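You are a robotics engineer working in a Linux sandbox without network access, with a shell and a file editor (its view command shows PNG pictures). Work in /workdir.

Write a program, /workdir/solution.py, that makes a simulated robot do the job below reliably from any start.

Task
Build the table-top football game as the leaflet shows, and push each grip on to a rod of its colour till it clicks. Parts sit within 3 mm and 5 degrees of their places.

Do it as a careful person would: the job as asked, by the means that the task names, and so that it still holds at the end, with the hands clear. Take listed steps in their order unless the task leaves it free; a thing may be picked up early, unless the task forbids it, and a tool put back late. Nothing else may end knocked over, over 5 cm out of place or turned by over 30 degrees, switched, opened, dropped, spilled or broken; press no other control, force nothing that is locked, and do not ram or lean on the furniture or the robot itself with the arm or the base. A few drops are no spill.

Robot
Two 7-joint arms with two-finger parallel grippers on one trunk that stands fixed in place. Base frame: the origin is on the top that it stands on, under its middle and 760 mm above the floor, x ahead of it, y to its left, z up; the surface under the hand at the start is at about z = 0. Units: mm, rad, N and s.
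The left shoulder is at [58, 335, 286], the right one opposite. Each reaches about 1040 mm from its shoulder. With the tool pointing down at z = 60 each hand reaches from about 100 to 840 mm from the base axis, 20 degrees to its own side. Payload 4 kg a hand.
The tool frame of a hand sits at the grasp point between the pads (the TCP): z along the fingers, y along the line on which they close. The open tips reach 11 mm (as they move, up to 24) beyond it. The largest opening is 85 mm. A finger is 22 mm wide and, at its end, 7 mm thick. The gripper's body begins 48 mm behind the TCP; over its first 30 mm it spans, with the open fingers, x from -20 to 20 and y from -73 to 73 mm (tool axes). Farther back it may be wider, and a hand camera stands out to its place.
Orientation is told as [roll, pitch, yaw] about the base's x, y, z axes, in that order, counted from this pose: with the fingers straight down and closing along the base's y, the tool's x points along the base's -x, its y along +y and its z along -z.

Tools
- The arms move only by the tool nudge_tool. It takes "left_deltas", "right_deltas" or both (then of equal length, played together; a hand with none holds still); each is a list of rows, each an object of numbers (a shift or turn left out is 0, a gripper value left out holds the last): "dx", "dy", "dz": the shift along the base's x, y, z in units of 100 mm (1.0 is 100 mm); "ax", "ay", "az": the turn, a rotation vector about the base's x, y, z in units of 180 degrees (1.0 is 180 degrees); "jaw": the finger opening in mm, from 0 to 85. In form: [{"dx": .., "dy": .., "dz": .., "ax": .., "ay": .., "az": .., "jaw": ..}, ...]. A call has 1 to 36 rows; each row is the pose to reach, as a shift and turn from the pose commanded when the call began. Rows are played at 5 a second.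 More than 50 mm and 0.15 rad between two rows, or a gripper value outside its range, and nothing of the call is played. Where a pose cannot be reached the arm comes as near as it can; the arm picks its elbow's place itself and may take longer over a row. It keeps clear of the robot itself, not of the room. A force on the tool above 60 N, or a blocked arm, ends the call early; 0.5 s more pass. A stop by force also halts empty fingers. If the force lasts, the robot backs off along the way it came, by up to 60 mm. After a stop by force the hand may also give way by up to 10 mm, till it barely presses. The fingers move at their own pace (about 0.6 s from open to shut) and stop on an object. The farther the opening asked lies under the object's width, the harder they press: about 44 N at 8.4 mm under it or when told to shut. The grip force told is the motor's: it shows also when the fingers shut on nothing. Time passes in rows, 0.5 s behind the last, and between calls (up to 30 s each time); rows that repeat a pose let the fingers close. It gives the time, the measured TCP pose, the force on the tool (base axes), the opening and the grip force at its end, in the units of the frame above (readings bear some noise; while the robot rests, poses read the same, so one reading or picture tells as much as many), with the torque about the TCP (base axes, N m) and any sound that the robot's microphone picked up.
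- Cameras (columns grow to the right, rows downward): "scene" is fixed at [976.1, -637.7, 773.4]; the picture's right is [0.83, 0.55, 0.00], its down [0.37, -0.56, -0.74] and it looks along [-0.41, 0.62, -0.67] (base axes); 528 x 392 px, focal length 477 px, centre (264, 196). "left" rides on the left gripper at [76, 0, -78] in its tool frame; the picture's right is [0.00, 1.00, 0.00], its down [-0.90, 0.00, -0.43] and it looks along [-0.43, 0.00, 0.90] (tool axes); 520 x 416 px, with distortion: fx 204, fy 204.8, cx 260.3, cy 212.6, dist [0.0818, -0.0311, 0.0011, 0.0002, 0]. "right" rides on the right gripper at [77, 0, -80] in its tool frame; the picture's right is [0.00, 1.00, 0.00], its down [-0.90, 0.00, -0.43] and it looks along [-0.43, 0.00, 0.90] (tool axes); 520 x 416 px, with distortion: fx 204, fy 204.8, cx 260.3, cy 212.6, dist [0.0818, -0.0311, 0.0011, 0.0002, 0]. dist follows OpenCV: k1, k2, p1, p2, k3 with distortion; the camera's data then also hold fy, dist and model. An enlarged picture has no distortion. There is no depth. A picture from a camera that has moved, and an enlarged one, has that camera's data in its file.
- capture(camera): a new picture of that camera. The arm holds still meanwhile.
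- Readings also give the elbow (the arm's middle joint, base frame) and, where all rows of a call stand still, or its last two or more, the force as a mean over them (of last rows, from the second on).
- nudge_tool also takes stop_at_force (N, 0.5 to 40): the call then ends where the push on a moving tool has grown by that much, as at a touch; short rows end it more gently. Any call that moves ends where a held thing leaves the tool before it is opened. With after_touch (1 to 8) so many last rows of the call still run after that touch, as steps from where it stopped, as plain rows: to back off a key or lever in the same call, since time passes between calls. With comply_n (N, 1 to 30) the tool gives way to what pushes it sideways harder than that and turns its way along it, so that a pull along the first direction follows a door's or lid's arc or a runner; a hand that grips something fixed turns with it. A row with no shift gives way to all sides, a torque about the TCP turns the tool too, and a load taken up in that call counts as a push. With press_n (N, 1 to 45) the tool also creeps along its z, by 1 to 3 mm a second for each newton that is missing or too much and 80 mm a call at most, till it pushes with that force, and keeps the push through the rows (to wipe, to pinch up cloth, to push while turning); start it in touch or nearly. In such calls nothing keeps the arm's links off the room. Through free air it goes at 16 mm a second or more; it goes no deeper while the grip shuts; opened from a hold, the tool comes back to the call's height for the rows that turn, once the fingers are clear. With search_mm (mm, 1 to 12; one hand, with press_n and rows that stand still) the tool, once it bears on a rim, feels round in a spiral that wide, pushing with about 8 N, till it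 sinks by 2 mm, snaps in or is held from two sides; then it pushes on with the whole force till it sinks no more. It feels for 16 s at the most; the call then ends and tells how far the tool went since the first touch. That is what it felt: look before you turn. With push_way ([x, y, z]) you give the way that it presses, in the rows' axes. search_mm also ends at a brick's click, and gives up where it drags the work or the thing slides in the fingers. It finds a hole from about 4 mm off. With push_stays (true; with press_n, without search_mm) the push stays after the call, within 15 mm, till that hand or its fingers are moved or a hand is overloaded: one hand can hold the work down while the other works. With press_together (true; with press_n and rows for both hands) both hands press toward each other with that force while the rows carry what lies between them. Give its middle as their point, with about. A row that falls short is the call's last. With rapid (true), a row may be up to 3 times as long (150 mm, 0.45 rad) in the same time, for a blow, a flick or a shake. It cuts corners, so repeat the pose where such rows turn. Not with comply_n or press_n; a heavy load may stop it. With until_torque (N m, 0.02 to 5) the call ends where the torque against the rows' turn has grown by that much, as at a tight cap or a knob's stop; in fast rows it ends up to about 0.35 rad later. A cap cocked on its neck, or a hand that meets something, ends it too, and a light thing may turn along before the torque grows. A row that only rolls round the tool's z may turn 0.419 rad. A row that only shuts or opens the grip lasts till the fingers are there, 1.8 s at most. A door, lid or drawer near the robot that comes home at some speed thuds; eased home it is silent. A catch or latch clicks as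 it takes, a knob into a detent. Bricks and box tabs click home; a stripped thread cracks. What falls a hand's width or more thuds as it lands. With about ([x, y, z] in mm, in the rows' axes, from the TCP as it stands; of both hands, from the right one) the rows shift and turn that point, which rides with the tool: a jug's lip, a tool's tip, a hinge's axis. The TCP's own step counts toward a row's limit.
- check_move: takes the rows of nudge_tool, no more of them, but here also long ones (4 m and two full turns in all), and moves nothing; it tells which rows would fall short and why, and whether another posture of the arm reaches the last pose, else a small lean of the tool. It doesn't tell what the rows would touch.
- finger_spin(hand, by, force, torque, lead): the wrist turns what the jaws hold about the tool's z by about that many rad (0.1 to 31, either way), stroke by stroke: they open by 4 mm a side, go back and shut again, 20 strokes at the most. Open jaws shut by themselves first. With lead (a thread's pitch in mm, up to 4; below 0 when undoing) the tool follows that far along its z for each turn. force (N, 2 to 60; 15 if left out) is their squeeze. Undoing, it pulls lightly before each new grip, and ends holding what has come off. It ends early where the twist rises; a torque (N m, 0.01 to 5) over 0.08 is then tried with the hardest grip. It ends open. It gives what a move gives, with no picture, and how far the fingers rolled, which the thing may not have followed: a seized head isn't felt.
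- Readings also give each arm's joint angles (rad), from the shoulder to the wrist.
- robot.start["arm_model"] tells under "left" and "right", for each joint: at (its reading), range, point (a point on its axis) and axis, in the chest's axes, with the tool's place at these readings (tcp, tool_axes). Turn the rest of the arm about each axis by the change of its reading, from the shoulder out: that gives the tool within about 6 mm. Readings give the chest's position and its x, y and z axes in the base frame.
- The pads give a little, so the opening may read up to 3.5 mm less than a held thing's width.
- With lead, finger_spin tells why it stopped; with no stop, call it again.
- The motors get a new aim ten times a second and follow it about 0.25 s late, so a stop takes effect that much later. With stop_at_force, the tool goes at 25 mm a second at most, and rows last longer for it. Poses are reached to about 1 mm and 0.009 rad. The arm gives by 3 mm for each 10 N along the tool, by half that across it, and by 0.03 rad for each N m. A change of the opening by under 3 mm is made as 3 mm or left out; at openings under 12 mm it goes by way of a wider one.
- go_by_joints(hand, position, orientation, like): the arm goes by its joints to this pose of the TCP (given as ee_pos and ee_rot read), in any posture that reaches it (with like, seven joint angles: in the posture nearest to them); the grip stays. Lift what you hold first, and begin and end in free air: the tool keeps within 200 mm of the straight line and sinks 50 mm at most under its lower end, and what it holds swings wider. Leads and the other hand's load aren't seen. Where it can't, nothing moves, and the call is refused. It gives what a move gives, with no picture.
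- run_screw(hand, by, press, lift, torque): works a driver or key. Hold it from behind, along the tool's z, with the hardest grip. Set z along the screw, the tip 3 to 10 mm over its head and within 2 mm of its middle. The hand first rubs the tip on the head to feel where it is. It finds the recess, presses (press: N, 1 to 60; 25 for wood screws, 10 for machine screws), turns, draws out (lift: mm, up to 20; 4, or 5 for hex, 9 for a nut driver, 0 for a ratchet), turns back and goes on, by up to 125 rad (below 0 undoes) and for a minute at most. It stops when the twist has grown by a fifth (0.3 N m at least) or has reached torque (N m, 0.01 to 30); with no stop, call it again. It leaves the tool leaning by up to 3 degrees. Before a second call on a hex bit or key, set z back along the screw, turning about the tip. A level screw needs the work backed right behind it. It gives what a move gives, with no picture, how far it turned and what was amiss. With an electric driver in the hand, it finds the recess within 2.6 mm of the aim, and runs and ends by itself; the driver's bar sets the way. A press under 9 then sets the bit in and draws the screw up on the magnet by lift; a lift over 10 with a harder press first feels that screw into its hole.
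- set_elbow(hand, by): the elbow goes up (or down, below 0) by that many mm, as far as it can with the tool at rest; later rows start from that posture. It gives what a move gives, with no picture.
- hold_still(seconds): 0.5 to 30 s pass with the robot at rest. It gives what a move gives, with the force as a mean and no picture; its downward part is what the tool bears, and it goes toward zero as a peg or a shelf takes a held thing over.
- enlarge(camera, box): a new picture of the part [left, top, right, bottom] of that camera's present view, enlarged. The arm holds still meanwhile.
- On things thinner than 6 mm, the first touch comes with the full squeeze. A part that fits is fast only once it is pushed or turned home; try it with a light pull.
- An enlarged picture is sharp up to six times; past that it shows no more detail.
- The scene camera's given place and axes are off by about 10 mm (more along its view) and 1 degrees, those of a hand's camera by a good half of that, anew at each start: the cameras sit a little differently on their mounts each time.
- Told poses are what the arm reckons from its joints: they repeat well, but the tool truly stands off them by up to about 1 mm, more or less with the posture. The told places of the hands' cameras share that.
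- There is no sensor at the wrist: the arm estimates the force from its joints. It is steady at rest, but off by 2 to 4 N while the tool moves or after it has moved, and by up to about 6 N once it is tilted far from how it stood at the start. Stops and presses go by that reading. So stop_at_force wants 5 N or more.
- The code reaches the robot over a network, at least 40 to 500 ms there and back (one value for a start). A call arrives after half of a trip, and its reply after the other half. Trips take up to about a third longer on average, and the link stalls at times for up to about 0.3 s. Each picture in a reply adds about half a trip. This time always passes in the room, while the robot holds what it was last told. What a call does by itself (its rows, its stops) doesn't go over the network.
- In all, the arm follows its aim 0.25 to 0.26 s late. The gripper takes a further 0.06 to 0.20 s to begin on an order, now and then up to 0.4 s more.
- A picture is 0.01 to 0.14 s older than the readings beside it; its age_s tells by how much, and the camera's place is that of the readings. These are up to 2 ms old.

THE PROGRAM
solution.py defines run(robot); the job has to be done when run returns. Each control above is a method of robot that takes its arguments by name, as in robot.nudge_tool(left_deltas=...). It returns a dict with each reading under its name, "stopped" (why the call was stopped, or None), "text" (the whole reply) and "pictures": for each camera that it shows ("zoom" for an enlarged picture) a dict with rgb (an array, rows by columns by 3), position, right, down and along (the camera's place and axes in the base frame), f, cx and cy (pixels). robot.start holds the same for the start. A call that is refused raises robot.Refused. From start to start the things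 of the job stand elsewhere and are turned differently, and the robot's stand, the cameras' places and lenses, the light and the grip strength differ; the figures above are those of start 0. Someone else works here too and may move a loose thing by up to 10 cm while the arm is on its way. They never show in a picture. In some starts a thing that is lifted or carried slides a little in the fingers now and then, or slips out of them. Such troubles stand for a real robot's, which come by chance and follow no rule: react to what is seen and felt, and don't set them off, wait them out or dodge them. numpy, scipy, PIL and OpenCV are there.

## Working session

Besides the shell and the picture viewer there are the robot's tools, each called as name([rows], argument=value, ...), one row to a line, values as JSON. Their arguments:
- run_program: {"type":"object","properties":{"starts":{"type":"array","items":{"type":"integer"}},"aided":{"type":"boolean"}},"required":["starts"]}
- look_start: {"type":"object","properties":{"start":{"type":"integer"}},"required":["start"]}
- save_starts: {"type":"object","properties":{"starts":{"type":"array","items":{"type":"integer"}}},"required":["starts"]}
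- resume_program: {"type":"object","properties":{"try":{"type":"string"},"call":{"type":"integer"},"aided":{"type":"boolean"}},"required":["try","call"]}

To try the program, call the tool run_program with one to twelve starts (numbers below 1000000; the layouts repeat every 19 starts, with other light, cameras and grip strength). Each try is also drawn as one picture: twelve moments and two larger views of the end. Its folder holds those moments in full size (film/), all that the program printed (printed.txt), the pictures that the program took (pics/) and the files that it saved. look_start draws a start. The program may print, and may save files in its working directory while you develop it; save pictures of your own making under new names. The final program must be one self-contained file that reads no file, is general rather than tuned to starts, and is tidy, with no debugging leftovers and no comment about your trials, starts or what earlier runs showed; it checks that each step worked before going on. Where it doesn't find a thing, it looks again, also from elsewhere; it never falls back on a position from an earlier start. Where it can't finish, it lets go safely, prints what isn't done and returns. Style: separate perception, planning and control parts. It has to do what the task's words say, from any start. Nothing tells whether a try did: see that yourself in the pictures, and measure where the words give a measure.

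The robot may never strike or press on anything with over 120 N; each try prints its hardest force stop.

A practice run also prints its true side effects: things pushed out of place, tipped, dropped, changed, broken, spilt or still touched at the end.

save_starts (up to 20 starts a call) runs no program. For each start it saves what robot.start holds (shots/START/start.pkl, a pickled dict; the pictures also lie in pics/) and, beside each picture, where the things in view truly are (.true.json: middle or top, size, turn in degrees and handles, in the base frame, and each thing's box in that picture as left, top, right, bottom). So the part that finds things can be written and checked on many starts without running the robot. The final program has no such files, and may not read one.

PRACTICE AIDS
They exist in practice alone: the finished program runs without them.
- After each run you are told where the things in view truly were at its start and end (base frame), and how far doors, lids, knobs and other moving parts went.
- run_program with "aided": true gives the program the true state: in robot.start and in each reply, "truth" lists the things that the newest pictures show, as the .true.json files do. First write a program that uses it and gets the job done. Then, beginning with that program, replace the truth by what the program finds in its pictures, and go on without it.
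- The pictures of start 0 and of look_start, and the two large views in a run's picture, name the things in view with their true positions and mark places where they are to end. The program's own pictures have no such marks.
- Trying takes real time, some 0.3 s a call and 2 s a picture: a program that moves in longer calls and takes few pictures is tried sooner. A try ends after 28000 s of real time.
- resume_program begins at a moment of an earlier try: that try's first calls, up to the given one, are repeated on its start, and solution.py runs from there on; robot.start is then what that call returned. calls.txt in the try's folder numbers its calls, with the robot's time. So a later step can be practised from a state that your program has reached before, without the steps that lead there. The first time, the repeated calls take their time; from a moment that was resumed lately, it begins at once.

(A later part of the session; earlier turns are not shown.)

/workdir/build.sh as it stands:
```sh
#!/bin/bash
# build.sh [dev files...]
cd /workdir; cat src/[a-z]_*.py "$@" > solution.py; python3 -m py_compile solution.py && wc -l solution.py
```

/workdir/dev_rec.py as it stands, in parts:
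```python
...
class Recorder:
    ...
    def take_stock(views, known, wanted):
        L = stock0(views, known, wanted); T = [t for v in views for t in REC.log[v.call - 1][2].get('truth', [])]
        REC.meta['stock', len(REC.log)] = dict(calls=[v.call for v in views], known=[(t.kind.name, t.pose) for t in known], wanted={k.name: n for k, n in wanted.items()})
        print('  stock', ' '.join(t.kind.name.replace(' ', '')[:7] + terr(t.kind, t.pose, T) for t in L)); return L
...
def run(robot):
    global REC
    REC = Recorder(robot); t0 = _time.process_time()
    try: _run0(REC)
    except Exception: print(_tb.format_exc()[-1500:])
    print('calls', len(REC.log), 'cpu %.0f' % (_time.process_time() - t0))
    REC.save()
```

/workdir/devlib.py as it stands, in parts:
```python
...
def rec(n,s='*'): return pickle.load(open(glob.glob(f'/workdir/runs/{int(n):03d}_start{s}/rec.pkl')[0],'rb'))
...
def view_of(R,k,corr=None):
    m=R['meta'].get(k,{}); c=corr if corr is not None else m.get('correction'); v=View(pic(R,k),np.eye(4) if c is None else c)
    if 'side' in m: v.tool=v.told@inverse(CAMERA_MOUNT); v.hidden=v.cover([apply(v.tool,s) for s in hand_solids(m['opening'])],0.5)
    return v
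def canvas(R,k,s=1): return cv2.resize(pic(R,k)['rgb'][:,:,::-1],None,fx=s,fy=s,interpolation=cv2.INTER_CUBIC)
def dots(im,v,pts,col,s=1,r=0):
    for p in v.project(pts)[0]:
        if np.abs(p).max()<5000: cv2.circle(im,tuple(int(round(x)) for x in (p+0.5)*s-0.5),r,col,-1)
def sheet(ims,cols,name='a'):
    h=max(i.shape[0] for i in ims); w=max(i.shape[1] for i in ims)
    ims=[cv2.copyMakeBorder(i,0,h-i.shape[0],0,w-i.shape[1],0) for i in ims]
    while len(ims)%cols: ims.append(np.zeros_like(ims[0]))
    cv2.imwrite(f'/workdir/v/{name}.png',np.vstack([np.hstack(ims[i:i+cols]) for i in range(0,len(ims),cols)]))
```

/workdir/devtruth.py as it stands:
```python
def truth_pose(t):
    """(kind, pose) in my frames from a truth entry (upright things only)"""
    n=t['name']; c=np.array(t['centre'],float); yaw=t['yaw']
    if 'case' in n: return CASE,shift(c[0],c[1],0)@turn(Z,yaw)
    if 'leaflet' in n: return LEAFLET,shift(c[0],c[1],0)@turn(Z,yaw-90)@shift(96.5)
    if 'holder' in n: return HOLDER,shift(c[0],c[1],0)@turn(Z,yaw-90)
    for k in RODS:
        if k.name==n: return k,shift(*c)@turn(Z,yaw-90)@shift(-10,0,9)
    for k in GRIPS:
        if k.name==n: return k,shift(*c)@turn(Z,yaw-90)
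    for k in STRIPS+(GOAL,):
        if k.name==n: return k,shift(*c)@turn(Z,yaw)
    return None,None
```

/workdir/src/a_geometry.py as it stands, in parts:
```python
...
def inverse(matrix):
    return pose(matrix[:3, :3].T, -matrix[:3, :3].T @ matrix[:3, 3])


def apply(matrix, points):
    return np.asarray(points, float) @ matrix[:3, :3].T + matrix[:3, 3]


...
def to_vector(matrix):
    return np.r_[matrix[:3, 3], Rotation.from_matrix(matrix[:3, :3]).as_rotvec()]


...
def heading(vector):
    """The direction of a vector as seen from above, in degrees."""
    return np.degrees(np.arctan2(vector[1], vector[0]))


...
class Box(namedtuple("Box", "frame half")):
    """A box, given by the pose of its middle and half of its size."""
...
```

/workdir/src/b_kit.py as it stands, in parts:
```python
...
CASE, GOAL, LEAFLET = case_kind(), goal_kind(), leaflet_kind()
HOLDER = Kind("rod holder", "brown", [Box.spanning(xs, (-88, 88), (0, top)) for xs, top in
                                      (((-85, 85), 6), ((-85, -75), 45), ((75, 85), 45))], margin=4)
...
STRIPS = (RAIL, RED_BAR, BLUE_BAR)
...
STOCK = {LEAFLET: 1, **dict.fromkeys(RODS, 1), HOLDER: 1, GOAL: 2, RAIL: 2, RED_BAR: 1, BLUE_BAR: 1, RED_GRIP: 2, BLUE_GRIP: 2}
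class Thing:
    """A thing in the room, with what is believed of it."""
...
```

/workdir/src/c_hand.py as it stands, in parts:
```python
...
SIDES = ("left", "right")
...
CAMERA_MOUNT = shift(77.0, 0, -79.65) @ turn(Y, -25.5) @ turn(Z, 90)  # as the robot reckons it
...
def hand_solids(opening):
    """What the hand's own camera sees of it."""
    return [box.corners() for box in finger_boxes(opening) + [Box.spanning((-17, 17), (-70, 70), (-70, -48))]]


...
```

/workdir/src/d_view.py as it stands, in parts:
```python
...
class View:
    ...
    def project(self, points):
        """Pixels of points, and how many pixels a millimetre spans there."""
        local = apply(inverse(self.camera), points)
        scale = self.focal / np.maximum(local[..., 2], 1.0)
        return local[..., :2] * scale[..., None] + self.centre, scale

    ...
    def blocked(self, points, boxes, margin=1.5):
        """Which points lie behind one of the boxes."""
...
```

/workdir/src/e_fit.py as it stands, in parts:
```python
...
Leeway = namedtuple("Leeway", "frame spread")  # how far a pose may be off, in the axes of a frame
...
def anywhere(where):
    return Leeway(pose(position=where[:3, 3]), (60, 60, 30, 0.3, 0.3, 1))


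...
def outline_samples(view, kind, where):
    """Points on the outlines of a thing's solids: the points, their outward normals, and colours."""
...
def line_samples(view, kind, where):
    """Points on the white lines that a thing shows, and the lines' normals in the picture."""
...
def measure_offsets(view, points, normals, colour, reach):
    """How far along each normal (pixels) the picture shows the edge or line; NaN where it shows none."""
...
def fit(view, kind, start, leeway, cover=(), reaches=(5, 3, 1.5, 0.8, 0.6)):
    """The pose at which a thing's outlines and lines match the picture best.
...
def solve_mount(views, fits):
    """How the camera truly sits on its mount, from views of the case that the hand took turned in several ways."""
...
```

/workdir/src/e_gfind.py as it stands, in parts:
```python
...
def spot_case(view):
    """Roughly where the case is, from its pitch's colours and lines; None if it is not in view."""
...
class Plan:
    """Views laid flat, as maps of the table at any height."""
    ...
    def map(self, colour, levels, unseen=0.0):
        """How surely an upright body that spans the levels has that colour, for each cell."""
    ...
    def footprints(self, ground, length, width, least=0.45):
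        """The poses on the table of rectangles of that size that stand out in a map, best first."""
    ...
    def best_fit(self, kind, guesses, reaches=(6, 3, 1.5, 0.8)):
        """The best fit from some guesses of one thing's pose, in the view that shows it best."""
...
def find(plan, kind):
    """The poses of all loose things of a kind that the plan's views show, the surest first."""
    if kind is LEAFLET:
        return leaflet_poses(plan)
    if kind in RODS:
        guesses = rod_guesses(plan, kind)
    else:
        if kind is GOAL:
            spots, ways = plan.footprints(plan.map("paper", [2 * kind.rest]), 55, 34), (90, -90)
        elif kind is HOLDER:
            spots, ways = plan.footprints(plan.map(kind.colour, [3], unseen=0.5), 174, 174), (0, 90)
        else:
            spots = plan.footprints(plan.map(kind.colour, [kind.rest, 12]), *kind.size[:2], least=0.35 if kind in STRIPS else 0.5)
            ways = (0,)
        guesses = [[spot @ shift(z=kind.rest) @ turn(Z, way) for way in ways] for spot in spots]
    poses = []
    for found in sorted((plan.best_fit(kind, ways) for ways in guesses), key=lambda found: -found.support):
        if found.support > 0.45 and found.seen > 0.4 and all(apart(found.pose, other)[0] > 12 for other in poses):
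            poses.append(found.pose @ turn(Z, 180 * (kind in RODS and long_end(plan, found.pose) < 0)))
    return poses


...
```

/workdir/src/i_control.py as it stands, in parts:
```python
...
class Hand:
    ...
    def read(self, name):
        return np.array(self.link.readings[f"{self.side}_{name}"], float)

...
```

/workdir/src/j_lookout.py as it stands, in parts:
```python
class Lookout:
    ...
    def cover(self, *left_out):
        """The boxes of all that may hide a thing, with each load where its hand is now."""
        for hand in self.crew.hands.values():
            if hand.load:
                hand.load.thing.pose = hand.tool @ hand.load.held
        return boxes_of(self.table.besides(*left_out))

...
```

```bash
cd /workdir; export OMP_NUM_THREADS=1; head -8 runs/017_start0/printed.txt | cut -c1-200
cat >> devlib.py <<'E'
KINDS = {k.name: k for k in (CASE,) + tuple(STOCK)}
def terr(kind, p, truth):
    c = [(t, truth_pose(t)[1]) for t in truth if truth_pose(t)[0] is kind]
    if not c: return '(?)'
    e, t = min(c, key=lambda t: np.linalg.norm(t[1][:3, 3] - p[:3, 3])); d = inverse(t) @ p; a = heading(d[:3, 0])
    if kind in STRIPS + (HOLDER,): a = (a + 90) % 180 - 90
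    return '(%.1f %.1f %.1f|%.1f%s)' % (*d[:3, 3], a, '' if e['tilt'] in (0, 90) else ' tilt %s' % e['tilt'])
def stocks(R):
    for k,m in R['meta'].items():
        if isinstance(k,tuple):
            yield k[1],[view_of(R,c) for c in m['calls']],[Thing(KINDS[n],p) for n,p in m['known']],{KINDS[n]:c for n,c in m['wanted'].items()},[t for c in m['calls'] for t in R['log'][c-1][2].get('truth',[])]
def refit(R,f,**k):
    a=dict(view=view_of(R,f['call']),kind=KINDS[f['kind']],start=f['start'],leeway=Leeway(*f['leeway']),cover=[Box(*b) for b in f['cover']],reaches=f['reaches']); a.update(k); return fit(**a)
def overlay(R,call,kind,where,cover=(),s=1.5):
    v=view_of(R,call); im=canvas(R,call,s); G=outline_samples(v,kind,where)
    if len(kind.lines): G.append((*line_samples(v,kind,where),'line'))
    for p,n,c in G:
        if len(p):
            o=measure_offsets(v,p,n,c,0.6); hid=(v.read(v.hidden,v.project(p)[0],1.0)>0.1)|v.blocked(p,cover)
            dots(im,v,p[~hid&np.isfinite(o)],(0,255,0),s,1); dots(im,v,p[~hid&~np.isfinite(o)],(255,0,255),s,1); dots(im,v,p[hid],(128,128,128),s,0)
    cv2.putText(im,str(call),(5,20),0,0.7,(0,255,255),2); return im
E
cat > t_dbg.py <<'E'
exec(open('devlib.py').read())
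R=rec(17); k,V,known,wanted,T=next(stocks(R))
L=take_stock(V,known,{k:n for k,n in list(wanted.items())[:5]}); plan=Plan(V,known+L)
g=plan.map('brown',[3],unseen=0.5); sp=plan.footprints(g,174,174); print([s[:2,3] for s in sp])
H=[truth_pose(t)[1] for t in T if 'holder' in t['name']][0]; f=plan.best_fit(HOLDER,[H]); print(f.support,f.seen)
c=R['meta']['stock',k]['calls']
sheet([cv2.cvtColor((g*255).astype(np.uint8)[100:724,:780],cv2.COLOR_GRAY2BGR),overlay(R,c[2],HOLDER,H,plan.cover)],2)
E
python3 t_dbg.py
```

```text
== making room round the case call 2 t 3
  mount [  2.92   3.94 -15.96   0.21  -1.87   0.61] miss 1.1 (0.7 -1.9 -0.1|0.1)
  mount [ -1.4   -2.64  -2.09  -5.04 -15.38   2.02] miss 1.3 (0.9 -0.4 0.0|0.0)
   24 refind_case  case             s1.00 v1.00 d[-0.1  0.3 -0.1 -0.   0.1  1. ] err(0.9 -0.7 -0.1|-0.0)
  stock leaflet(-0.3 1.3 0.3|0.1) reddefe(0.8 -0.1 -0.0|-0.3) redatta(1.3 0.2 -0.0|-0.3) bluedef(-0.5 0.4 -0.0|-0.3) blueatt(-1.1 -0.5 -0.1|-0.3) goal(0.8 -1.2 -0.2|0.4) goal(-0.3 -0.8 -0.3|-0.1) side
  stock leaflet(-0.3 1.3 0.3|0.1) reddefe(0.8 -0.1 -0.0|-0.3) redatta(1.3 0.2 -0.0|-0.3) bluedef(-0.5 0.4 -0.0|-0.3) blueatt(-1.1 -0.5 -0.1|-0.3) goal(0.6 -0.6 -0.5|0.3) goal(0.1 -0.7 -0.2|0.0) sidera
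While making room round the case: not found: rod holder.
   61 refind_case  case             s1.00 v1.00 d[ 0.1  0.5 -0.1 -0.   0.1  1. ] err(1.1 -0.6 -0.1|0.0)
[]
0.7214285714285714 0.9150326797385621
```

View /workdir/v/a.png

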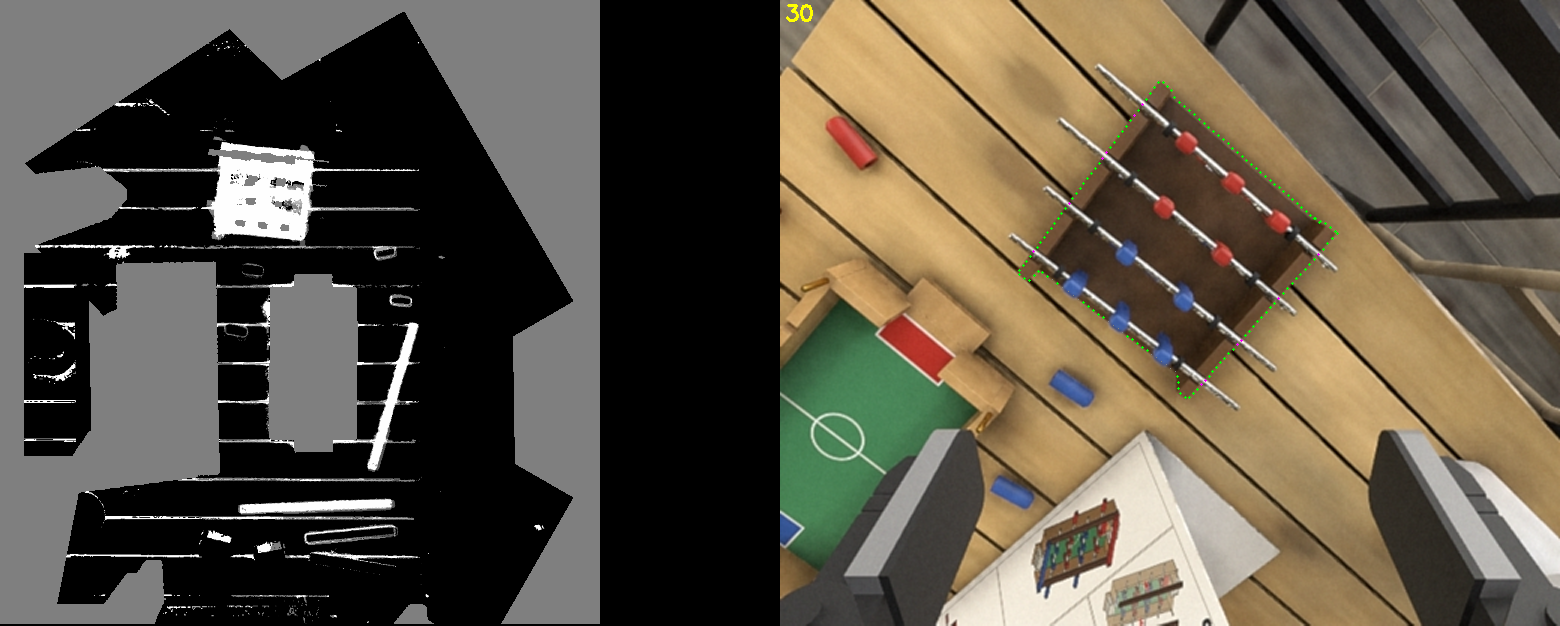

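```bash
cd /workdir; export OMP_NUM_THREADS=1
python3 - <<'E'
p='src/e_gfind.py'; s=open(p).read()
s=s.replace('''spots, ways = plan.footprints(plan.map(kind.colour, [3], unseen=0.5), 174, 174), (0, 90)''','''spots, ways = plan.footprints(ndimage.grey_closing(plan.map(kind.colour, [3]), 11), 174, 174), (0, 90)''')
open(p,'w').write(s)
E
grep -h "case (" runs/012*/printed.txt runs/011*/printed.txt | head
cat > t_cal.py <<'E'
exec(open('devlib.py').read())
for a in sys.argv[1:]:
  n,s=a.split(':'); R=rec(n,s)
  for side in SIDES:
    K=[k for k,m in R['meta'].items() if isinstance(k,int) and m['tag'] in('calib','calibrate') and m['side']==side][:4]
    V=[view_of(R,k,np.eye(4)) for k in K]; F=[]
    for v,k in zip(V,K):
        v.hidden=v.cover([apply(v.tool,s) for s in hand_solids(85)],4); w=spot_case(v); F.append(fit(v,CASE,w,anywhere(w),(),(8,4,2,1,0.8)))
    for scale in (1,4,16):
        c,case,e=solve_mount(V,[f._replace(information=f.information*scale) for f in F])
        print(a,side,scale,to_vector(c)*[1,1,1,1e3,1e3,1e3],'e %.1f'%e,terr(CASE,case,R['log'][K[0]-1][2]['truth']),case[:3,3], 'tcp',apply(CAMERA_MOUNT@c,apply(inverse(CAMERA_MOUNT),[0,0,20])))
E
python3 t_cal.py 12:0 17:0 9:4 10:4 10:13 9:6
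```

```text
left case (0.7 -1.9 -0.1|0.13) e 1.1
right case (0.9 -0.4 0.0|0.04) e 1.6
12:0 left 1 [  2.94   4.06 -15.89   0.37  -1.89   0.4 ] e 1.1 (0.7 -1.9 -0.1|0.1) [526.91  25.72  -0.12] tcp [3.22 2.7  3.94]
12:0 left 4 [  3.07   4.04 -15.9    0.33  -2.17   0.49] e 1.9 (0.7 -1.9 -0.1|0.1) [526.92  25.7   -0.13] tcp [3.23 2.78 3.94]
12:0 left 16 [  3.26   4.03 -15.9    0.31  -2.63   0.57] e 2.8 (0.7 -1.9 -0.1|0.1) [526.92  25.68  -0.14] tcp [3.24 2.92 3.94]
12:0 right 1 [ -1.44  -2.74  -2.1   -5.23 -15.39   1.69] e 1.6 (0.9 -0.4 0.0|0.0) [525.39  25.91   0.03] tcp [ 2.86 -3.38 18.87]
12:0 right 4 [ -1.49  -2.67  -2.14  -5.09 -15.29   1.87] e 2.7 (0.9 -0.4 0.0|0.0) [525.39  25.89   0.04] tcp [ 2.84 -3.42 18.81]
12:0 right 16 [ -1.62  -2.62  -2.16  -4.99 -15.02   2.2 ] e 3.7 (0.9 -0.4 0.1|0.0) [525.38  25.86   0.06] tcp [ 2.81 -3.52 18.78]
17:0 left 1 [  2.92   3.94 -15.96   0.21  -1.87   0.61] e 1.1 (0.7 -1.9 -0.1|0.1) [526.93  25.73  -0.09] tcp [3.34 2.67 3.91]
17:0 left 4 [  3.04   3.93 -15.98   0.19  -2.15   0.71] e 1.8 (0.7 -1.9 -0.1|0.1) [526.93  25.72  -0.1 ] tcp [3.35 2.76 3.9 ]
17:0 left 16 [  3.22   3.92 -15.98   0.17  -2.57   0.82] e 2.6 (0.7 -1.9 -0.1|0.1) [526.94  25.69  -0.11] tcp [3.36 2.88 3.9 ]
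17:0 right 1 [ -1.4   -2.64  -2.09  -5.04 -15.38   2.02] e 1.3 (0.9 -0.4 0.0|0.0) [525.38  25.87   0.04] tcp [ 2.78 -3.35 18.85]
17:0 right 4 [ -1.43  -2.58  -2.13  -4.93 -15.32   2.22] e 2.2 (0.8 -0.4 0.0|0.0) [525.38  25.85   0.04] tcp [ 2.77 -3.37 18.8 ]
17:0 right 16 [ -1.55  -2.54  -2.15  -4.84 -15.05   2.58] e 3.1 (0.8 -0.4 0.1|-0.0) [525.37  25.81   0.06] tcp [ 2.74 -3.47 18.76]
9:4 left 1 [ 0.   -0.01 -3.9  -0.65  3.82 -0.01] e 0.3 (-3.3 0.7 -0.0|-0.1) [ 492.23 -390.83   -0.  ] tcp [ 1.62  0.48 16.44]
9:4 left 4 [ 0.   -0.01 -3.94 -0.81  4.02 -0.01] e 0.3 (-3.3 0.8 -0.0|-0.1) [ 492.14 -390.76   -0.  ] tcp [ 1.63  0.5  16.39]
9:4 left 16 [ 0.   -0.01 -3.95 -0.86  4.08 -0.01] e 0.3 (-3.3 0.8 -0.0|-0.1) [ 492.12 -390.74   -0.  ] tcp [ 1.63  0.51 16.37]
9:4 right 1 [-3.28  8.11 -0.98 -3.6  -5.56 -2.03] e 1.2 (-0.2 -2.1 -0.1|-0.1) [ 496.37 -390.6    -0.07] tcp [-7.25 -3.91 15.34]
9:4 right 4 [-3.18  8.08 -0.97 -3.65 -5.84 -1.95] e 1.8 (-0.2 -2.1 -0.1|-0.1) [ 496.36 -390.62   -0.08] tcp [-7.24 -3.84 15.36]
9:4 right 16 [-3.07  8.12 -0.94 -3.54 -6.13 -1.73] e 2.6 (-0.2 -2.1 -0.1|-0.1) [ 496.36 -390.64   -0.1 ] tcp [-7.28 -3.78 15.38]
10:4 left 1 [-1.62  2.34 -3.11  4.13  0.33 -1.22] e 1.1 (-0.2 -1.2 -0.1|-0.1) [ 495.7  -390.02   -0.08] tcp [-0.36 -1.54 16.5 ]
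10:4 left 4 [-1.44  2.32 -3.13  4.1  -0.05 -0.95] e 1.9 (-0.3 -1.2 -0.1|-0.1) [ 495.69 -390.05   -0.12] tcp [-0.34 -1.42 16.49]
10:4 left 16 [-1.32  2.04 -3.13  3.58 -0.3  -0.54] e 3.1 (-0.3 -1.3 -0.2|-0.1) [ 495.69 -390.09   -0.16] tcp [-0.14 -1.34 16.57]
10:4 right 1 [-3.38  7.7  -1.08 -4.65 -5.35 -2.59] e 1.2 (-0.1 -2.2 -0.0|-0.0) [ 496.47 -390.61   -0.  ] tcp [-6.95 -3.97 15.35]
10:4 right 4 [-3.27  7.79 -1.06 -4.48 -5.65 -2.61] e 1.9 (-0.1 -2.2 0.0|-0.0) [ 496.45 -390.61    0.  ] tcp [-7.02 -3.89 15.35]
10:4 right 16 [-3.11  7.85 -1.02 -4.35 -6.08 -2.55] e 3.1 (-0.1 -2.2 0.0|-0.0) [ 496.42 -390.62    0.  ] tcp [-7.08 -3.79 15.36]
10:13 left 1 [-5.22 -2.83 -2.38 -3.78 19.42  8.11] e 2.7 (-1.2 -0.3 -0.1|0.3) [ 459.87 -304.4    -0.12] tcp [ 3.21 -3.05 18.76]
10:13 left 4 [-5.01 -2.58 -2.25 -3.13 19.04  8.92] e 4.2 (-1.3 -0.4 -0.2|0.2) [ 459.76 -304.49   -0.22] tcp [ 2.98 -2.91 18.82]
10:13 left 16 [-4.84 -2.37 -2.   -2.54 18.74  9.65] e 5.6 (-1.3 -0.6 -0.3|0.2) [ 459.65 -304.53   -0.32] tcp [ 2.74 -2.79 19.  ]
10:13 right 1 [-2.18  0.72 -9.52 -0.85 -7.95 -2.35] e 1.7 (0.3 0.1 0.0|0.5) [ 461.34 -305.11    0.03] tcp [ 3.36 -3.1  11.03]
10:13 right 4 [-2.23  0.77 -9.51 -0.74 -7.82 -2.35] e 2.8 (0.3 0.2 0.0|0.5) [ 461.35 -305.11    0.02] tcp [ 3.33 -3.13 11.02]
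10:13 right 16 [-2.27  0.78 -9.49 -0.72 -7.72 -2.46] e 3.9 (0.3 0.2 0.0|0.5) [ 461.35 -305.08    0.02] tcp [ 3.31 -3.16 11.04]
9:6 left 1 [-2.96  2.67 -4.54  6.47 -7.51  1.6 ] e 1.3 (0.0 -0.9 0.0|-0.2) [575.92  25.03   0.03] tcp [ 0.19 -3.92 15.25]
9:6 left 4 [-3.19  2.88 -4.69  6.52 -6.84  2.9 ] e 2.3 (-0.0 -0.9 0.0|-0.2) [575.89  24.98   0.04] tcp [ 0.07 -4.11 15.03]
9:6 left 16 [-3.5   3.12 -4.86  6.65 -6.    4.15] e 3.6 (-0.1 -0.9 0.0|-0.3) [575.88  24.91   0.04] tcp [-0.05 -4.35 14.78]
9:6 right 1 [ 2.19  3.78 -2.28  0.67  0.32  5.66] e 1.2 (0.9 -0.6 0.0|0.1) [575.55  25.9    0.04] tcp [-2.37  2.08 16.37]
9:6 right 4 [ 2.4   3.83 -2.2   0.81 -0.12  5.83] e 1.7 (0.9 -0.6 0.1|0.0) [575.59  25.87   0.06] tcp [-2.43  2.23 16.43]
9:6 right 16 [ 2.64  3.89 -2.12  1.01 -0.63  6.06] e 2.2 (0.8 -0.6 0.1|0.0) [575.64  25.84   0.08] tcp [-2.5   2.4  16.49]
```

```bash
cd /workdir; sed -i "s/    print('calls', len(REC.log)/    print('.' * 1500); print('calls', len(REC.log)/" dev_rec.py; sed -i "s/print('.' \* 1500); //" dev_rec.py; ./build.sh devtruth.py dev_rec.py
```

```text
1859 solution.py
```

run_program(starts=[0], aided=true)

```text
start 0: the program ran to its end; ended at 1010 s after 421 calls; force stops 0; side effects: none; picture: runs/018_start0/film.png
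truly, at the start (base frame, mm): football game case middle [525.0, 25.0, 41.0], turned 90.0 degrees; red defence rod middle [443.0, -338.0, 34.0], turned 96.0 degrees; blue attack rod middle [414.0, -251.0, 34.0], turned -84.0 degrees; red attack rod middle [447.0, -383.0, 34.0], turned 96.0 degrees; blue defence rod middle [419.0, -295.0, 34.0], turned -84.0 degrees; goal middle [334.0, 385.0, 21.0], turned 104.0 degrees; side rail middle [684.0, 91.0, 6.0], turned -74.0 degrees; red end bar middle [599.0, 367.0, 6.0], turned 174.0 degrees; goal middle [438.0, 404.0, 21.0], turned 79.0 degrees; side rail middle [530.0, 311.0, 6.0], turned 178.0 degrees; blue end bar middle [607.0, 428.0, 6.0], turned -171.0 degrees; red grip middle [700.0, -101.0, 8.0], turned 97.0 degrees; blue grip middle [403.0, -161.0, 8.0], turned -83.0 degrees; red grip middle [668.0, -196.0, 8.0], turned 80.0 degrees; blue grip middle [371.0, -40.0, 8.0], turned -79.0 degrees; rod holder middle [431.0, -317.0, 23.0], turned 96.0 degrees
truly, at the end (base frame, mm): football game case middle [525.0, 25.0, 41.0], turned 90.0 degrees; red defence rod middle [535.0, -65.0, 40.0], turned 90.0 degrees; blue attack rod middle [516.0, -5.0, 40.0], turned -90.0 degrees; red attack rod middle [534.0, 55.0, 40.0], turned 90.0 degrees; blue defence rod middle [514.0, 115.0, 40.0], turned -90.0 degrees; goal middle [524.0, 178.0, 33.0], turned 90.0 degrees; side rail middle [445.0, 24.0, 60.0], turned -90.0 degrees; red end bar middle [525.0, -118.0, 72.0], turned -180.0 degrees; goal middle [525.0, -128.0, 33.0], turned -90.0 degrees; side rail middle [604.0, 25.0, 60.0], turned 90.0 degrees; blue end bar middle [525.0, 168.0, 72.0], turned -180.0 degrees; red grip middle [652.0, -65.0, 49.0], turned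 90.0 degrees; blue grip middle [403.0, -161.0, 8.0], turned -83.0 degrees; red grip middle [651.0, 55.0, 49.0], turned 90.0 degrees; blue grip middle [371.0, -40.0, 8.0], turned -79.0 degrees
.8  0.4 -0.5 -0.   0.  -2. ] err(-1.9 -0.7 -0.4|178.8)
  315 check_loose  blue grip        s0.30 v1.00 d[ 0.9  0.1 -0.1  0.   0.   0.2] err(-0.3 -0.2 -0.0|1.0)
While pushing a grip on to the blue defence rod: the blue grip is not where it was.
  321 refind_case  case             s1.00 v0.86 d[-0.1  0.8 -0.3 -0.   0.1 -0.8] err(0.9 -0.2 -0.3|0.2)
  stock leaflet(-0.4 -3.3 0.0|1.0) rodhold(10.5 1.4 -0.8|-0.3) bluegri(-1.3 -0.4 0.0|-179.3) bluegri(-1.5 0.1 -0.0|-179.6)
  341 check_loose  blue grip        s0.29 v1.00 d[ 1.4 -0.3 -0.5 -0.   0.   0.3] err(-2.7 -0.1 -0.5|-179.0)
  341 check_loose  blue grip        s0.36 v1.00 d[0.8 0.3 0.  0.  0.  0.3] err(-0.5 -0.1 0.0|1.0)
While pushing a grip on to the blue defence rod: the blue grip is not where it was.
  347 refind_case  case             s1.00 v0.86 d[-0.4  0.8  0.1 -0.   0.2 -0.8] err(0.6 -0.2 0.1|0.2)
  stock leaflet(1.5 7.2 -2.2|0.2) rodhold(22.5 1.5 -0.9|-0.4) bluegri(-1.5 -0.6 0.1|-179.4) bluegri(-1.5 -0.3 -0.0|-179.6)
  367 check_loose  blue grip        s0.32 v1.00 d[ 1.4 -0.6 -0.5 -0.   0.   0.5] err(-2.8 -0.0 -0.4|-178.9)
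  367 check_loose  blue grip        s0.38 v1.00 d[1.  0.6 0.1 0.  0.  0.4] err(-0.4 -0.0 0.1|1.0)
While pushing a grip on to the blue defence rod: the blue grip is not where it was.
  373 refind_case  case             s1.00 v0.86 d[-0.2  0.9 -0.  -0.   0.1 -0.8] err(0.8 -0.0 -0.0|0.2)
  stock leaflet(0.8 3.0 2.6|-0.0) rodhold(10.5 1.3 -0.8|-0.3) bluegri(-1.5 -0.3 0.0|-179.4) bluegri(-1.8 -0.2 -0.0|-179.8)
  393 check_loose  blue grip        s0.31 v1.00 d[ 1.2 -0.2 -0.4 -0.   0.   0.3] err(-2.7 -0.1 -0.4|-179.1)
  393 check_loose  blue grip        s0.36 v1.00 d[ 0.8  0.2 -0.1  0.  -0.   0.3] err(-0.7 -0.1 -0.1|0.9)
While pushing a grip on to the blue defence rod: the blue grip is not where it was.
   [398] REFUSED go_by_joints it found no way there; nothing moved
  400 refind_case  case             s1.00 v0.86 d[-0.1  0.9  0.2  0.   0.2 -0.8] err(1.0 -0.1 0.2|0.2)
  stock leaflet(1.2 3.9 1.4|0.1) rodhold(10.3 1.3 -1.0|-0.2) bluegri(-1.6 -0.3 0.0|-180.0) bluegri(-1.3 -0.4 0.0|-178.9)
  420 check_loose  blue grip        s0.32 v1.00 d[ 1.1 -0.7 -0.5 -0.   0.  -0.2] err(-2.5 0.3 -0.4|-179.0)
  420 check_loose  blue grip        s0.35 v1.00 d[ 0.9  0.6 -0.1  0.  -0.  -0.2] err(-0.5 0.3 -0.1|1.0)
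While pushing a grip on to the blue defence rod: the blue grip is not where it was.
Not done: pushing a grip on to the blue defence rod; pushing a grip on to the blue attack rod.
calls 421 cpu 138
```

```bash
cd /workdir; sed -n 1,125p runs/018_start0/printed.txt | grep -v stock | cut -c1-150
```

```text
== making room round the case call 2 t 3
  mount [  2.8    4.13 -15.81   0.65  -1.81   0.33] miss 1.3 (0.6 -1.9 -0.2|0.1)
  mount [ -1.52  -2.72  -2.11  -5.1  -15.23   1.43] miss 1.3 (0.9 -0.5 0.1|0.1)
   24 refind_case  case             s1.00 v1.00 d[ 0.   0.3 -0.1  0.   0.1 -0.9] err(1.1 -0.7 -0.1|0.1)
== fitting the goal call 39 t 102
   41 check_loose  goal             s0.88 v1.00 d[ 0.4  0.3 -0.4  0.1 -0.2 -0.2] err(1.1 -0.8 -0.5|0.4)
   41 check_loose  goal             s0.68 v1.00 d[-0.2 -0.3 -0.7 -0.   0.1 -0.2] err(1.0 -0.8 -0.9|-179.6)
While fitting the goal: the fingers did not get hold of the goal.
   50 refind_case  case             s1.00 v1.00 d[ 0.1  0.4  0.  -0.   0.1 -0.9] err(1.1 -0.5 0.0|0.1)
   67 check_loose  goal             s0.87 v1.00 d[-0.2  0.1 -0.   0.1 -0.2 -0.1] err(0.4 -0.5 -0.4|-0.3)
   67 check_loose  goal             s0.68 v1.00 d[ 0.3 -0.1 -0.4 -0.   0.  -0.1] err(0.2 -0.5 -0.8|179.7)
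  took left cost 0.5 lean 0 open +14 width 54.8 to [ 526. -127.   33.]
   73 check_load   goal             s0.81 v0.76 d[-0.   0.1  0.1  0.1 -0.4 -0.1] err(-0.3 1.3 -0.7|0.1)
   73 check_load   goal             s0.62 v0.73 d[-3.3  0.   0.6  0.  -1.  -0. ] err(-3.5 1.2 -0.2|0.2)
   74 check_case   case             s1.00 v0.26 d[-1.  -0.  -0.1 -0.  -0.   0.2] err(0.1 -0.5 -0.0|0.3)
  lower True [-0.69 -1.26  0.71] [-1.8 -0.6  0.4]
   80 check_fitted goal             s0.88 v0.95 d[ 0.3  0.4 -0.7  0.1 -0.1  0. ] err(0.0 1.6 -0.7|0.3)
== fitting the goal call 80 t 224
   82 check_loose  goal             s0.89 v1.00 d[ 0.3  0.6 -0.2  0.1 -0.2  0.1] err(-0.0 -0.3 -0.4|-0.1)
   82 check_loose  goal             s0.67 v1.00 d[-0.2 -0.6 -0.5 -0.   0.   0.1] err(-0.1 -0.3 -0.8|179.9)
  took left cost 0.5 lean 0 open +14 width 54.8 to [525. 178.  32.]
   87 check_load   goal             s0.81 v0.76 d[-0.5 -0.   0.1  0.1 -0.3  0. ] err(1.1 -1.1 -0.2|0.1)
   87 check_load   goal             s0.81 v0.76 d[-0.5 -0.   0.1  0.1 -0.3  0. ] err(1.1 -1.1 -0.2|0.1)
   88 check_case   case             s1.00 v0.30 d[ 0.5 -0.  -0.  -0.   0.  -0.1] err(0.6 -0.5 -0.1|0.2)
  lower True [-0.91  0.95  1.72] [-1.9  0.   3.4]
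   94 check_fitted goal             s0.88 v0.96 d[-0.  -0.1  0.5  0.1 -0.3  0. ] err(0.6 -1.1 -0.4|0.2)
== fitting the red defence rod call 94 t 256
   97 check_loose  red defence rod  s0.76 v1.00 d[ 0.3  0.6  0.  -0.   0.   0. ] err(1.0 0.3 0.0|-0.3)
  took right cost 0.3 lean 0 open +14 width 12.0 to [526. -64.  49.]
  102 check_load   red defence rod  s0.63 v0.70 d[-0.2  0.1 -0.7 -0.2 -0.2 -0.1] err(1.0 0.9 -0.4|0.1)
  102 check_load   red defence rod  s0.64 v0.71 d[-0.5  0.1 -1.2 -0.1 -0.1 -0.1] err(0.8 0.9 -0.9|0.1)
  103 check_case   case             s1.00 v0.89 d[ 0.4 -0.2  0.5  0.1 -0.1  0. ] err(1.0 -0.7 0.5|0.2)
  lower True [-1.02 -0.99 -0.53] [1.8 0.7 0.3]
  109 check_fitted red defence rod  s0.67 v0.89 d[-0.2 -1.  -0.3  0.  -0.   0.1] err(0.9 0.1 0.3|0.3)
== fitting the red attack rod call 109 t 296
While fitting the red attack rod: no hand can bring the red attack rod to its place.
  113 refind_case  case             s1.00 v0.95 d[ 0.1  0.7 -0.1 -0.   0.2  1.2] err(1.1 -0.1 -0.1|0.2)
  131 check_loose  red attack rod   s0.78 v0.95 d[ 0.6 -0.7 -0.2 -0.  -0.   1.3] err(1.8 0.6 -0.2|-0.3)
  took right cost 0.2 lean 0 open +14 width 12.0 to [525.  56.  49.]
  136 check_load   red attack rod   s0.65 v0.74 d[ 0.4 -0.2 -0.4  0.6  0.7  0.1] err(1.1 0.6 -0.5|0.1)
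  136 check_load   red attack rod   s0.67 v0.73 d[ 0.2 -0.2 -0.8  0.5  1.   0.1] err(0.9 0.6 -0.9|0.1)
  137 check_case   case             s1.00 v0.76 d[-0.3 -0.5  0.2  0.  -0.1 -0. ] err(0.8 -0.6 0.1|0.2)
  lower True [-0.63 -0.65 -0.69] [ 0.6 -1.3  2.1]
  143 check_fitted red attack rod   s0.67 v0.90 d[ 0.2 -0.2 -0.2  0.   0.  -0.1] err(0.7 0.6 -0.1|0.1)
== fitting the blue attack rod call 143 t 380
  145 check_loose  blue attack rod  s0.69 v1.00 d[-0.7 -0.6  0.  -0.   0.   0. ] err(-1.4 -0.7 0.0|-0.3)
  took right cost 0.2 lean 0 open +14 width 12.0 to [526.  -4.  49.]
  150 check_load   blue attack rod  s0.67 v0.72 d[ 0.2  0.  -0.2 -0.3 -0.6 -0.2] err(-1.0 -0.9 0.7|0.0)
  150 check_load   blue attack rod  s0.66 v0.73 d[ 0.3 -0.  -1.2 -0.4 -0.2 -0.2] err(-0.9 -0.9 -0.3|-0.0)
  151 check_case   case             s1.00 v0.78 d[ 0.  -0.   0.1  0.1  0.  -0. ] err(0.8 -0.6 0.2|0.2)
  lower True [ 0.04 -0.98  0.21] [ 0.  -0.3  4.4]
  157 check_fitted blue attack rod  s0.76 v0.89 d[-0.9  0.2 -0.1 -0.   0.   0.1] err(-0.7 -0.6 0.0|0.3)
== fitting the blue defence rod call 157 t 407
  159 check_loose  blue defence rod s0.80 v1.00 d[-0.7 -0.9  0.   0.   0.  -0. ] err(-0.6 -0.1 0.0|-0.3)
  took right cost 0.5 lean 0 open +14 width 12.0 to [525. 116.  49.]
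  164 check_load   blue defence rod s0.74 v0.76 d[ 0.5  0.  -0.6 -0.5 -0.1  0.2] err(-1.4 -0.6 -0.1|0.3)
  164 check_load   blue defence rod s0.73 v0.76 d[ 0.6  0.  -1.  -0.5 -0.1  0.2] err(-1.4 -0.6 -0.4|0.3)
  165 check_case   case             s1.00 v0.53 d[ 0.1 -0.3 -0.2 -0.  -0.   0. ] err(0.9 -0.9 -0.0|0.2)
  lower True [-0.6  -0.79 -0.29] [ 1.6 -1.6  0.8]
  171 check_fitted blue defence rod s0.80 v0.90 d[ 0.3  0.  -0.  -0.   0.   0. ] err(-1.4 -0.9 -0.0|0.2)
== fitting the side rail call 171 t 434
  174 check_loose  side rail        s0.89 v0.86 d[ 0.5 -0.1 -0.2  0.   0.  -0.1] err(-1.5 -0.6 -0.4|-0.3)
  took left cost 0.2 lean 0 open +14 width 15.9 to [606.  26.  60.]
  179 check_load   side rail        s0.75 v0.41 d[ 0.1  0.2  0.1  0.  -0.5  0. ] err(0.3 -1.1 -0.1|0.7)
  179 check_load   side rail        s0.76 v0.41 d[ 0.1  0.1 -1.1 -0.  -0.3 -0. ] err(0.2 -1.3 -1.4|0.6)
  180 check_case   case             s1.00 v0.27 d[-0.8 -0.  -0.6  0.   0.1  0.1] err(0.1 -1.0 -0.6|0.3)
  lower True [-1.07 -0.88  1.59] [-0.7 -0.3  0.9]
  186 check_fitted side rail        s1.00 v0.79 d[-1.4 -0.3 -0.2  0.  -0.  -0.1] err(-0.8 -1.4 -1.0|0.2)
== fitting the side rail call 186 t 474
  189 check_loose  side rail        s0.60 v1.00 d[ 0.6 -0.8  0.   0.  -0.   0. ] err(-1.1 1.7 -0.0|0.4)
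  took left cost 0.6 lean 12 open +14 width 15.9 to [446.  25.  59.]
  194 check_load   side rail        s0.54 v0.53 d[-0.4 -0.2  0.8  0.1  0.5  0. ] err(-0.6 1.2 0.4|0.5)
  194 check_load   side rail        s0.32 v0.73 d[  0.3  -0.9 -12.4  -0.   -6.7   0.3] err(-1.3 1.8 -12.8|0.8)
  195 check_case   case             s1.00 v0.33 d[ 0.8 -0.2  0.5 -0.   0.1 -0.1] err(0.9 -1.2 -0.2|0.1)
  lower True [-0.93  0.37  1.19] [-1.2 -0.9  0.7]
  201 check_fitted side rail        s0.53 v0.86 d[-0.6  0.3  0.1  0.  -0.1 -0.1] err(-0.3 1.0 0.1|-0.0)
== fitting the blue end bar call 201 t 507
  203 check_loose  blue end bar     s0.97 v1.00 d[ 0.3  0.  -0.3  0.  -0.  -0.2] err(-1.3 -0.2 -0.5|0.0)
  took left cost 0.1 lean 0 open +14 width 15.9 to [526. 169.  72.]
  208 check_load   blue end bar     s0.92 v0.61 d[-0.1 -0.1 -0.3  0.  -0.1 -0. ] err(-1.5 -0.2 -0.3|0.3)
  208 check_load   blue end bar     s0.92 v0.64 d[-0.1 -0.1 -1.3  0.  -0.8 -0.1] err(-1.6 -0.2 -1.2|0.2)
  209 check_case   case             s1.00 v0.43 d[-0.4 -0.6  0.  -0.  -0.2  0.1] err(0.5 -1.8 -0.1|0.2)
  lower True [-0.22  0.02  1.04] [-0.8 -0.2  0.9]
  215 check_fitted blue end bar     s0.97 v0.84 d[ 0.2 -0.1 -0.2  0.  -0.   0.1] err(-1.4 -0.3 -0.0|0.3)
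== fitting the red end bar call 215 t 535
  217 check_loose  red end bar      s1.00 v1.00 d[-0.2 -0.1 -0.4 -0.   0.  -0.2] err(-1.1 -0.7 -0.4|0.5)
  took left cost 0.1 lean 0 open +14 width 15.9 to [ 527. -118.   72.]
  222 check_load   red end bar      s0.86 v0.63 d[ 0.1 -0.  -0.4  0.   0.1  0. ] err(-1.9 -0.1 -0.7|0.2)
  222 check_load   red end bar      s0.89 v0.63 d[ 0.  -0.1 -1.5 -0.  -0.1  0.1] err(-2.0 -0.2 -1.9|0.2)
  223 check_case   case             s1.00 v0.38 d[-0.   0.3  0.2  0.   0.1  0. ] err(0.5 -1.5 0.1|0.3)
  lower True [0.09 0.34 0.48] [-0.7 -0.6 -0.2]
  229 check_fitted red end bar      s0.80 v0.84 d[-0.1  0.3  0.1 -0.   0.  -0.1] err(-2.4 -0.3 0.3|0.2)
== pushing a grip on to the red defence rod call 229 t 562
  232 check_loose  red grip         s0.71 v1.00 d[-0.9 -0.2  0.7  0.   0.   0.1] err(-0.1 1.0 0.7|-0.7)
  232 check_loose  red grip         s0.65 v1.00 d[ 2.   0.2  0.7 -0.  -0.   0.1] err(-1.1 1.0 0.7|179.3)
  took right cost 0.5 lean 0 open +14 width 15.6 to [653. -64.  49.]
  239 check_case   case             s1.00 v0.58 d[-0.   0.4 -0.  -0.2  0.2 -0.1] err(0.5 -1.1 0.1|0.2)
  240 check_rod    red defence rod  s0.57 v0.67 d[-0.4 -0.8 -0.   0.2  0.   0. ] err(0.9 -0.1 0.4|0.2)
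  243 check_case   case             s1.00 v0.06 d[-0.   1.4  0.  -0.  -0.   0.1] err(0.5 0.3 0.1|0.3)
  244 check_rod    red defence rod  s0.80 v0.12 d[ 0.3 -0.3 -0.1 15.   0.  -0.1] err(-0.0 0.3 0.4|0.2)
  245 check_load   red grip         s0.90 v0.50 d[-0.6  0.  -0.2  0.   0.7  0.1] err(-1.0 1.2 0.7|0.6)
  245 check_load   red grip         s0.91 v0.49 d[-1.7 -0.   1.5 -0.   3.7  0.2] err(-2.1 1.1 2.4|0.7)
   [256 nudge_tool] None | heard: snap
  press True 2 3 2 2 2 2 2 3 8 10 2
  261 check_case   case             s1.00 v0.21 d[ 0.7 -0.  -0.   0.1 -0.2 -0.1] err(1.2 0.2 0.1|0.2)
  262 check_rod    red defence rod  s0.66 v0.24 d[-3.6 -0.3  0.2 -0.  -0.  -0.1] err(0.2 0.9 -0.7|0.1 tilt 89)
  267 check_case   case             s1.00 v0.66 d[-0.2 -0.1  0.  -0.   0.1  0.1] err(1.0 0.1 0.1|0.2)
  268 check_rod    red defence rod  s0.76 v0.41 d[-0.2 -0.1  0.   1.5  0.  -0.2] err(-0.1 1.0 0.3|0.0)
== pushing a grip on to the red attack rod call 268 t 633
  274 check_loose  red grip         s0.66 v1.00 d[ 0.2  0.2  0.1  0.  -0.   1.4] err(-0.2 1.2 0.0|-178.4)
  274 check_loose  red grip         s0.67 v1.00 d[ 1.3 -0.2  0.4 -0.   0.   1.2] err(1.4 1.2 0.4|1.4)
  276 check_loose  red grip         s0.63 v1.00 d[-1.2 -0.2  0.3  0.   0.  -1.6] err(0.1 1.0 0.6|-0.2)
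  276 check_loose  red grip         s0.58 v1.00 d[ 2.4  0.2  0.3 -0.  -0.  -1.5] err(-1.0 1.0 0.7|179.9)
  took right cost 0.4 lean 0 open +14 width 15.6 to [651.  57.  49.]
  283 check_case   case             s1.00 v0.52 d[-0.6 -0.6  0.6  0.1 -0.   0. ] err(0.4 -0.5 0.7|0.2)
  284 check_rod    red attack rod   s0.57 v0.69 d[-0.6 -0.4 -0.   0.1  0.  -0.2] err(-0.2 0.1 0.6|0.1)
  287 check_case   case             s1.00 v0.08 d[ 0.8  0.6  0.  -0.  -0.  -0.1] err(1.2 0.1 0.7|0.1)
  288 check_rod    red attack rod   s0.68 v0.15 d[ 0.5 -0.  -0.1  8.6  0.   0.1] err(-0.3 1.2 0.6|0.2)
  289 check_load   red grip         s0.74 v0.50 d[-0.9 -0.1 -0.6 -0.   0.4  0.6] err(-0.7 0.3 0.8|0.8)
  289 check_load   red grip         s0.81 v0.50 d[-2.8  0.   2.3  0.   5.2  0.2] err(-2.7 -0.2 3.7|1.3)
   [300 nudge_tool] None | heard: snap
  press True 2 3 1 1 2 2 2 3 5 9 -1
```

View /workdir/runs/018_start0/film.png

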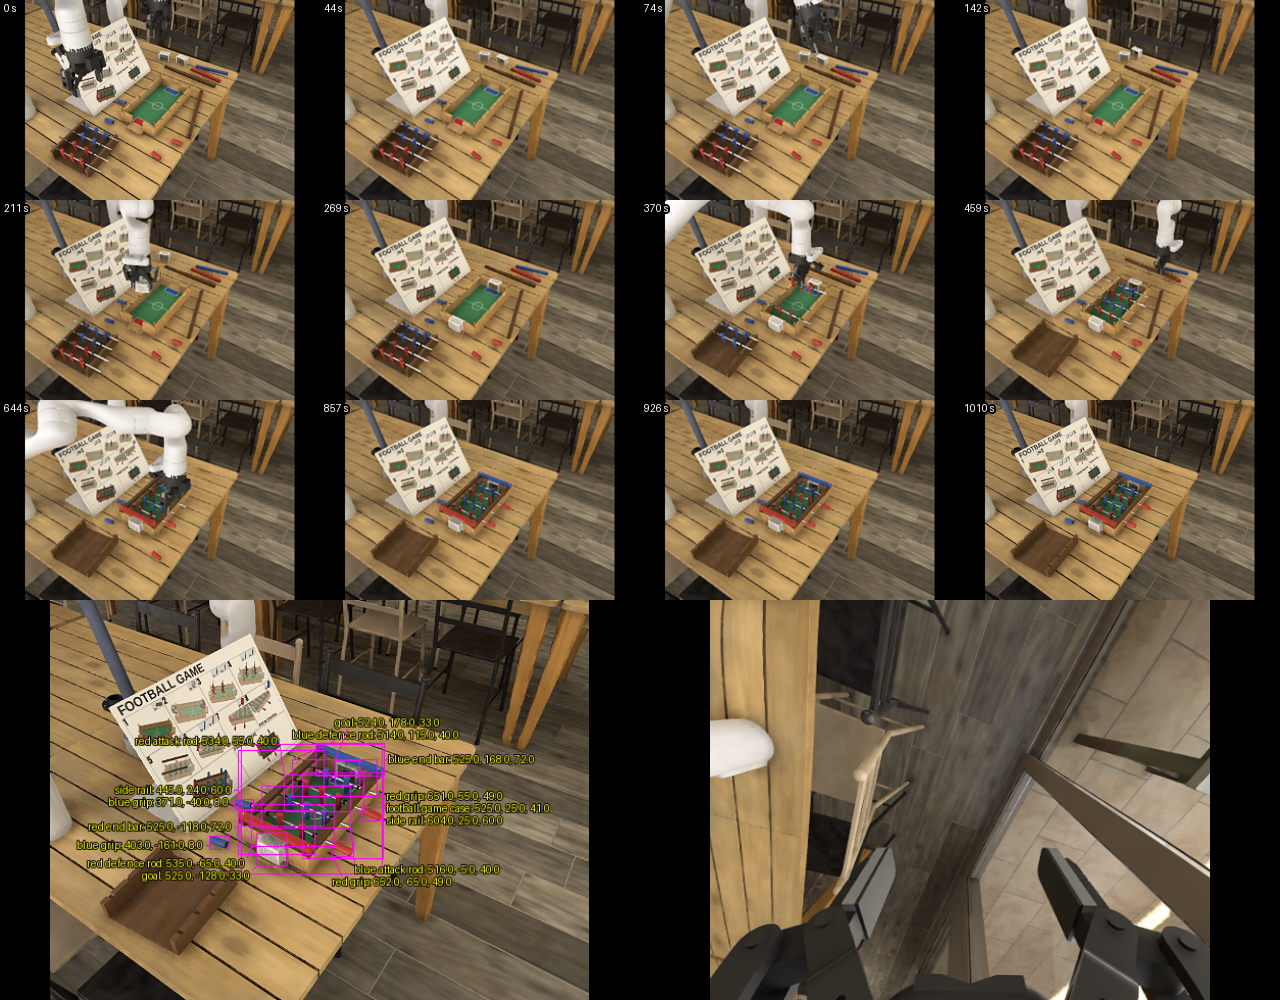

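```bash
cd /workdir; export OMP_NUM_THREADS=1
cat > t_ov.py <<'E'
exec(open('devlib.py').read())
# t_ov.py RUN:START call call ...  (best stored fit of each call)
n,s=sys.argv[1].split(':'); R=rec(n,s); ims=[]
for c in map(int,sys.argv[2:]):
    F=[f for f in R['fits'] if f['call']==c]
    if not F: ims.append(canvas(R,c)); continue
    f=max(F,key=lambda f:f['support']); ims.append(overlay(R,c,KINDS[f['kind']],f['pose'],[Box(*b) for b in f['cover']],1))
sheet(ims,3)
E
python3 t_ov.py 18:0 232 274 276 315 341 245 189 194 201
python3 - <<'E'
exec(open('devlib.py').read())
R=rec(18)
for k in range(41,46): n,kw,r=R['log'][k-1]; print(k,n,r['left_width'],r['left_gripper_force'],r['left_ee_pos'],r['stopped'],kw.get('left_deltas',[0])[-1])
E
```

```text
Traceback (most recent call last):
  File "<stdin>", line 3, in <module>
KeyError: 'left_width'
```

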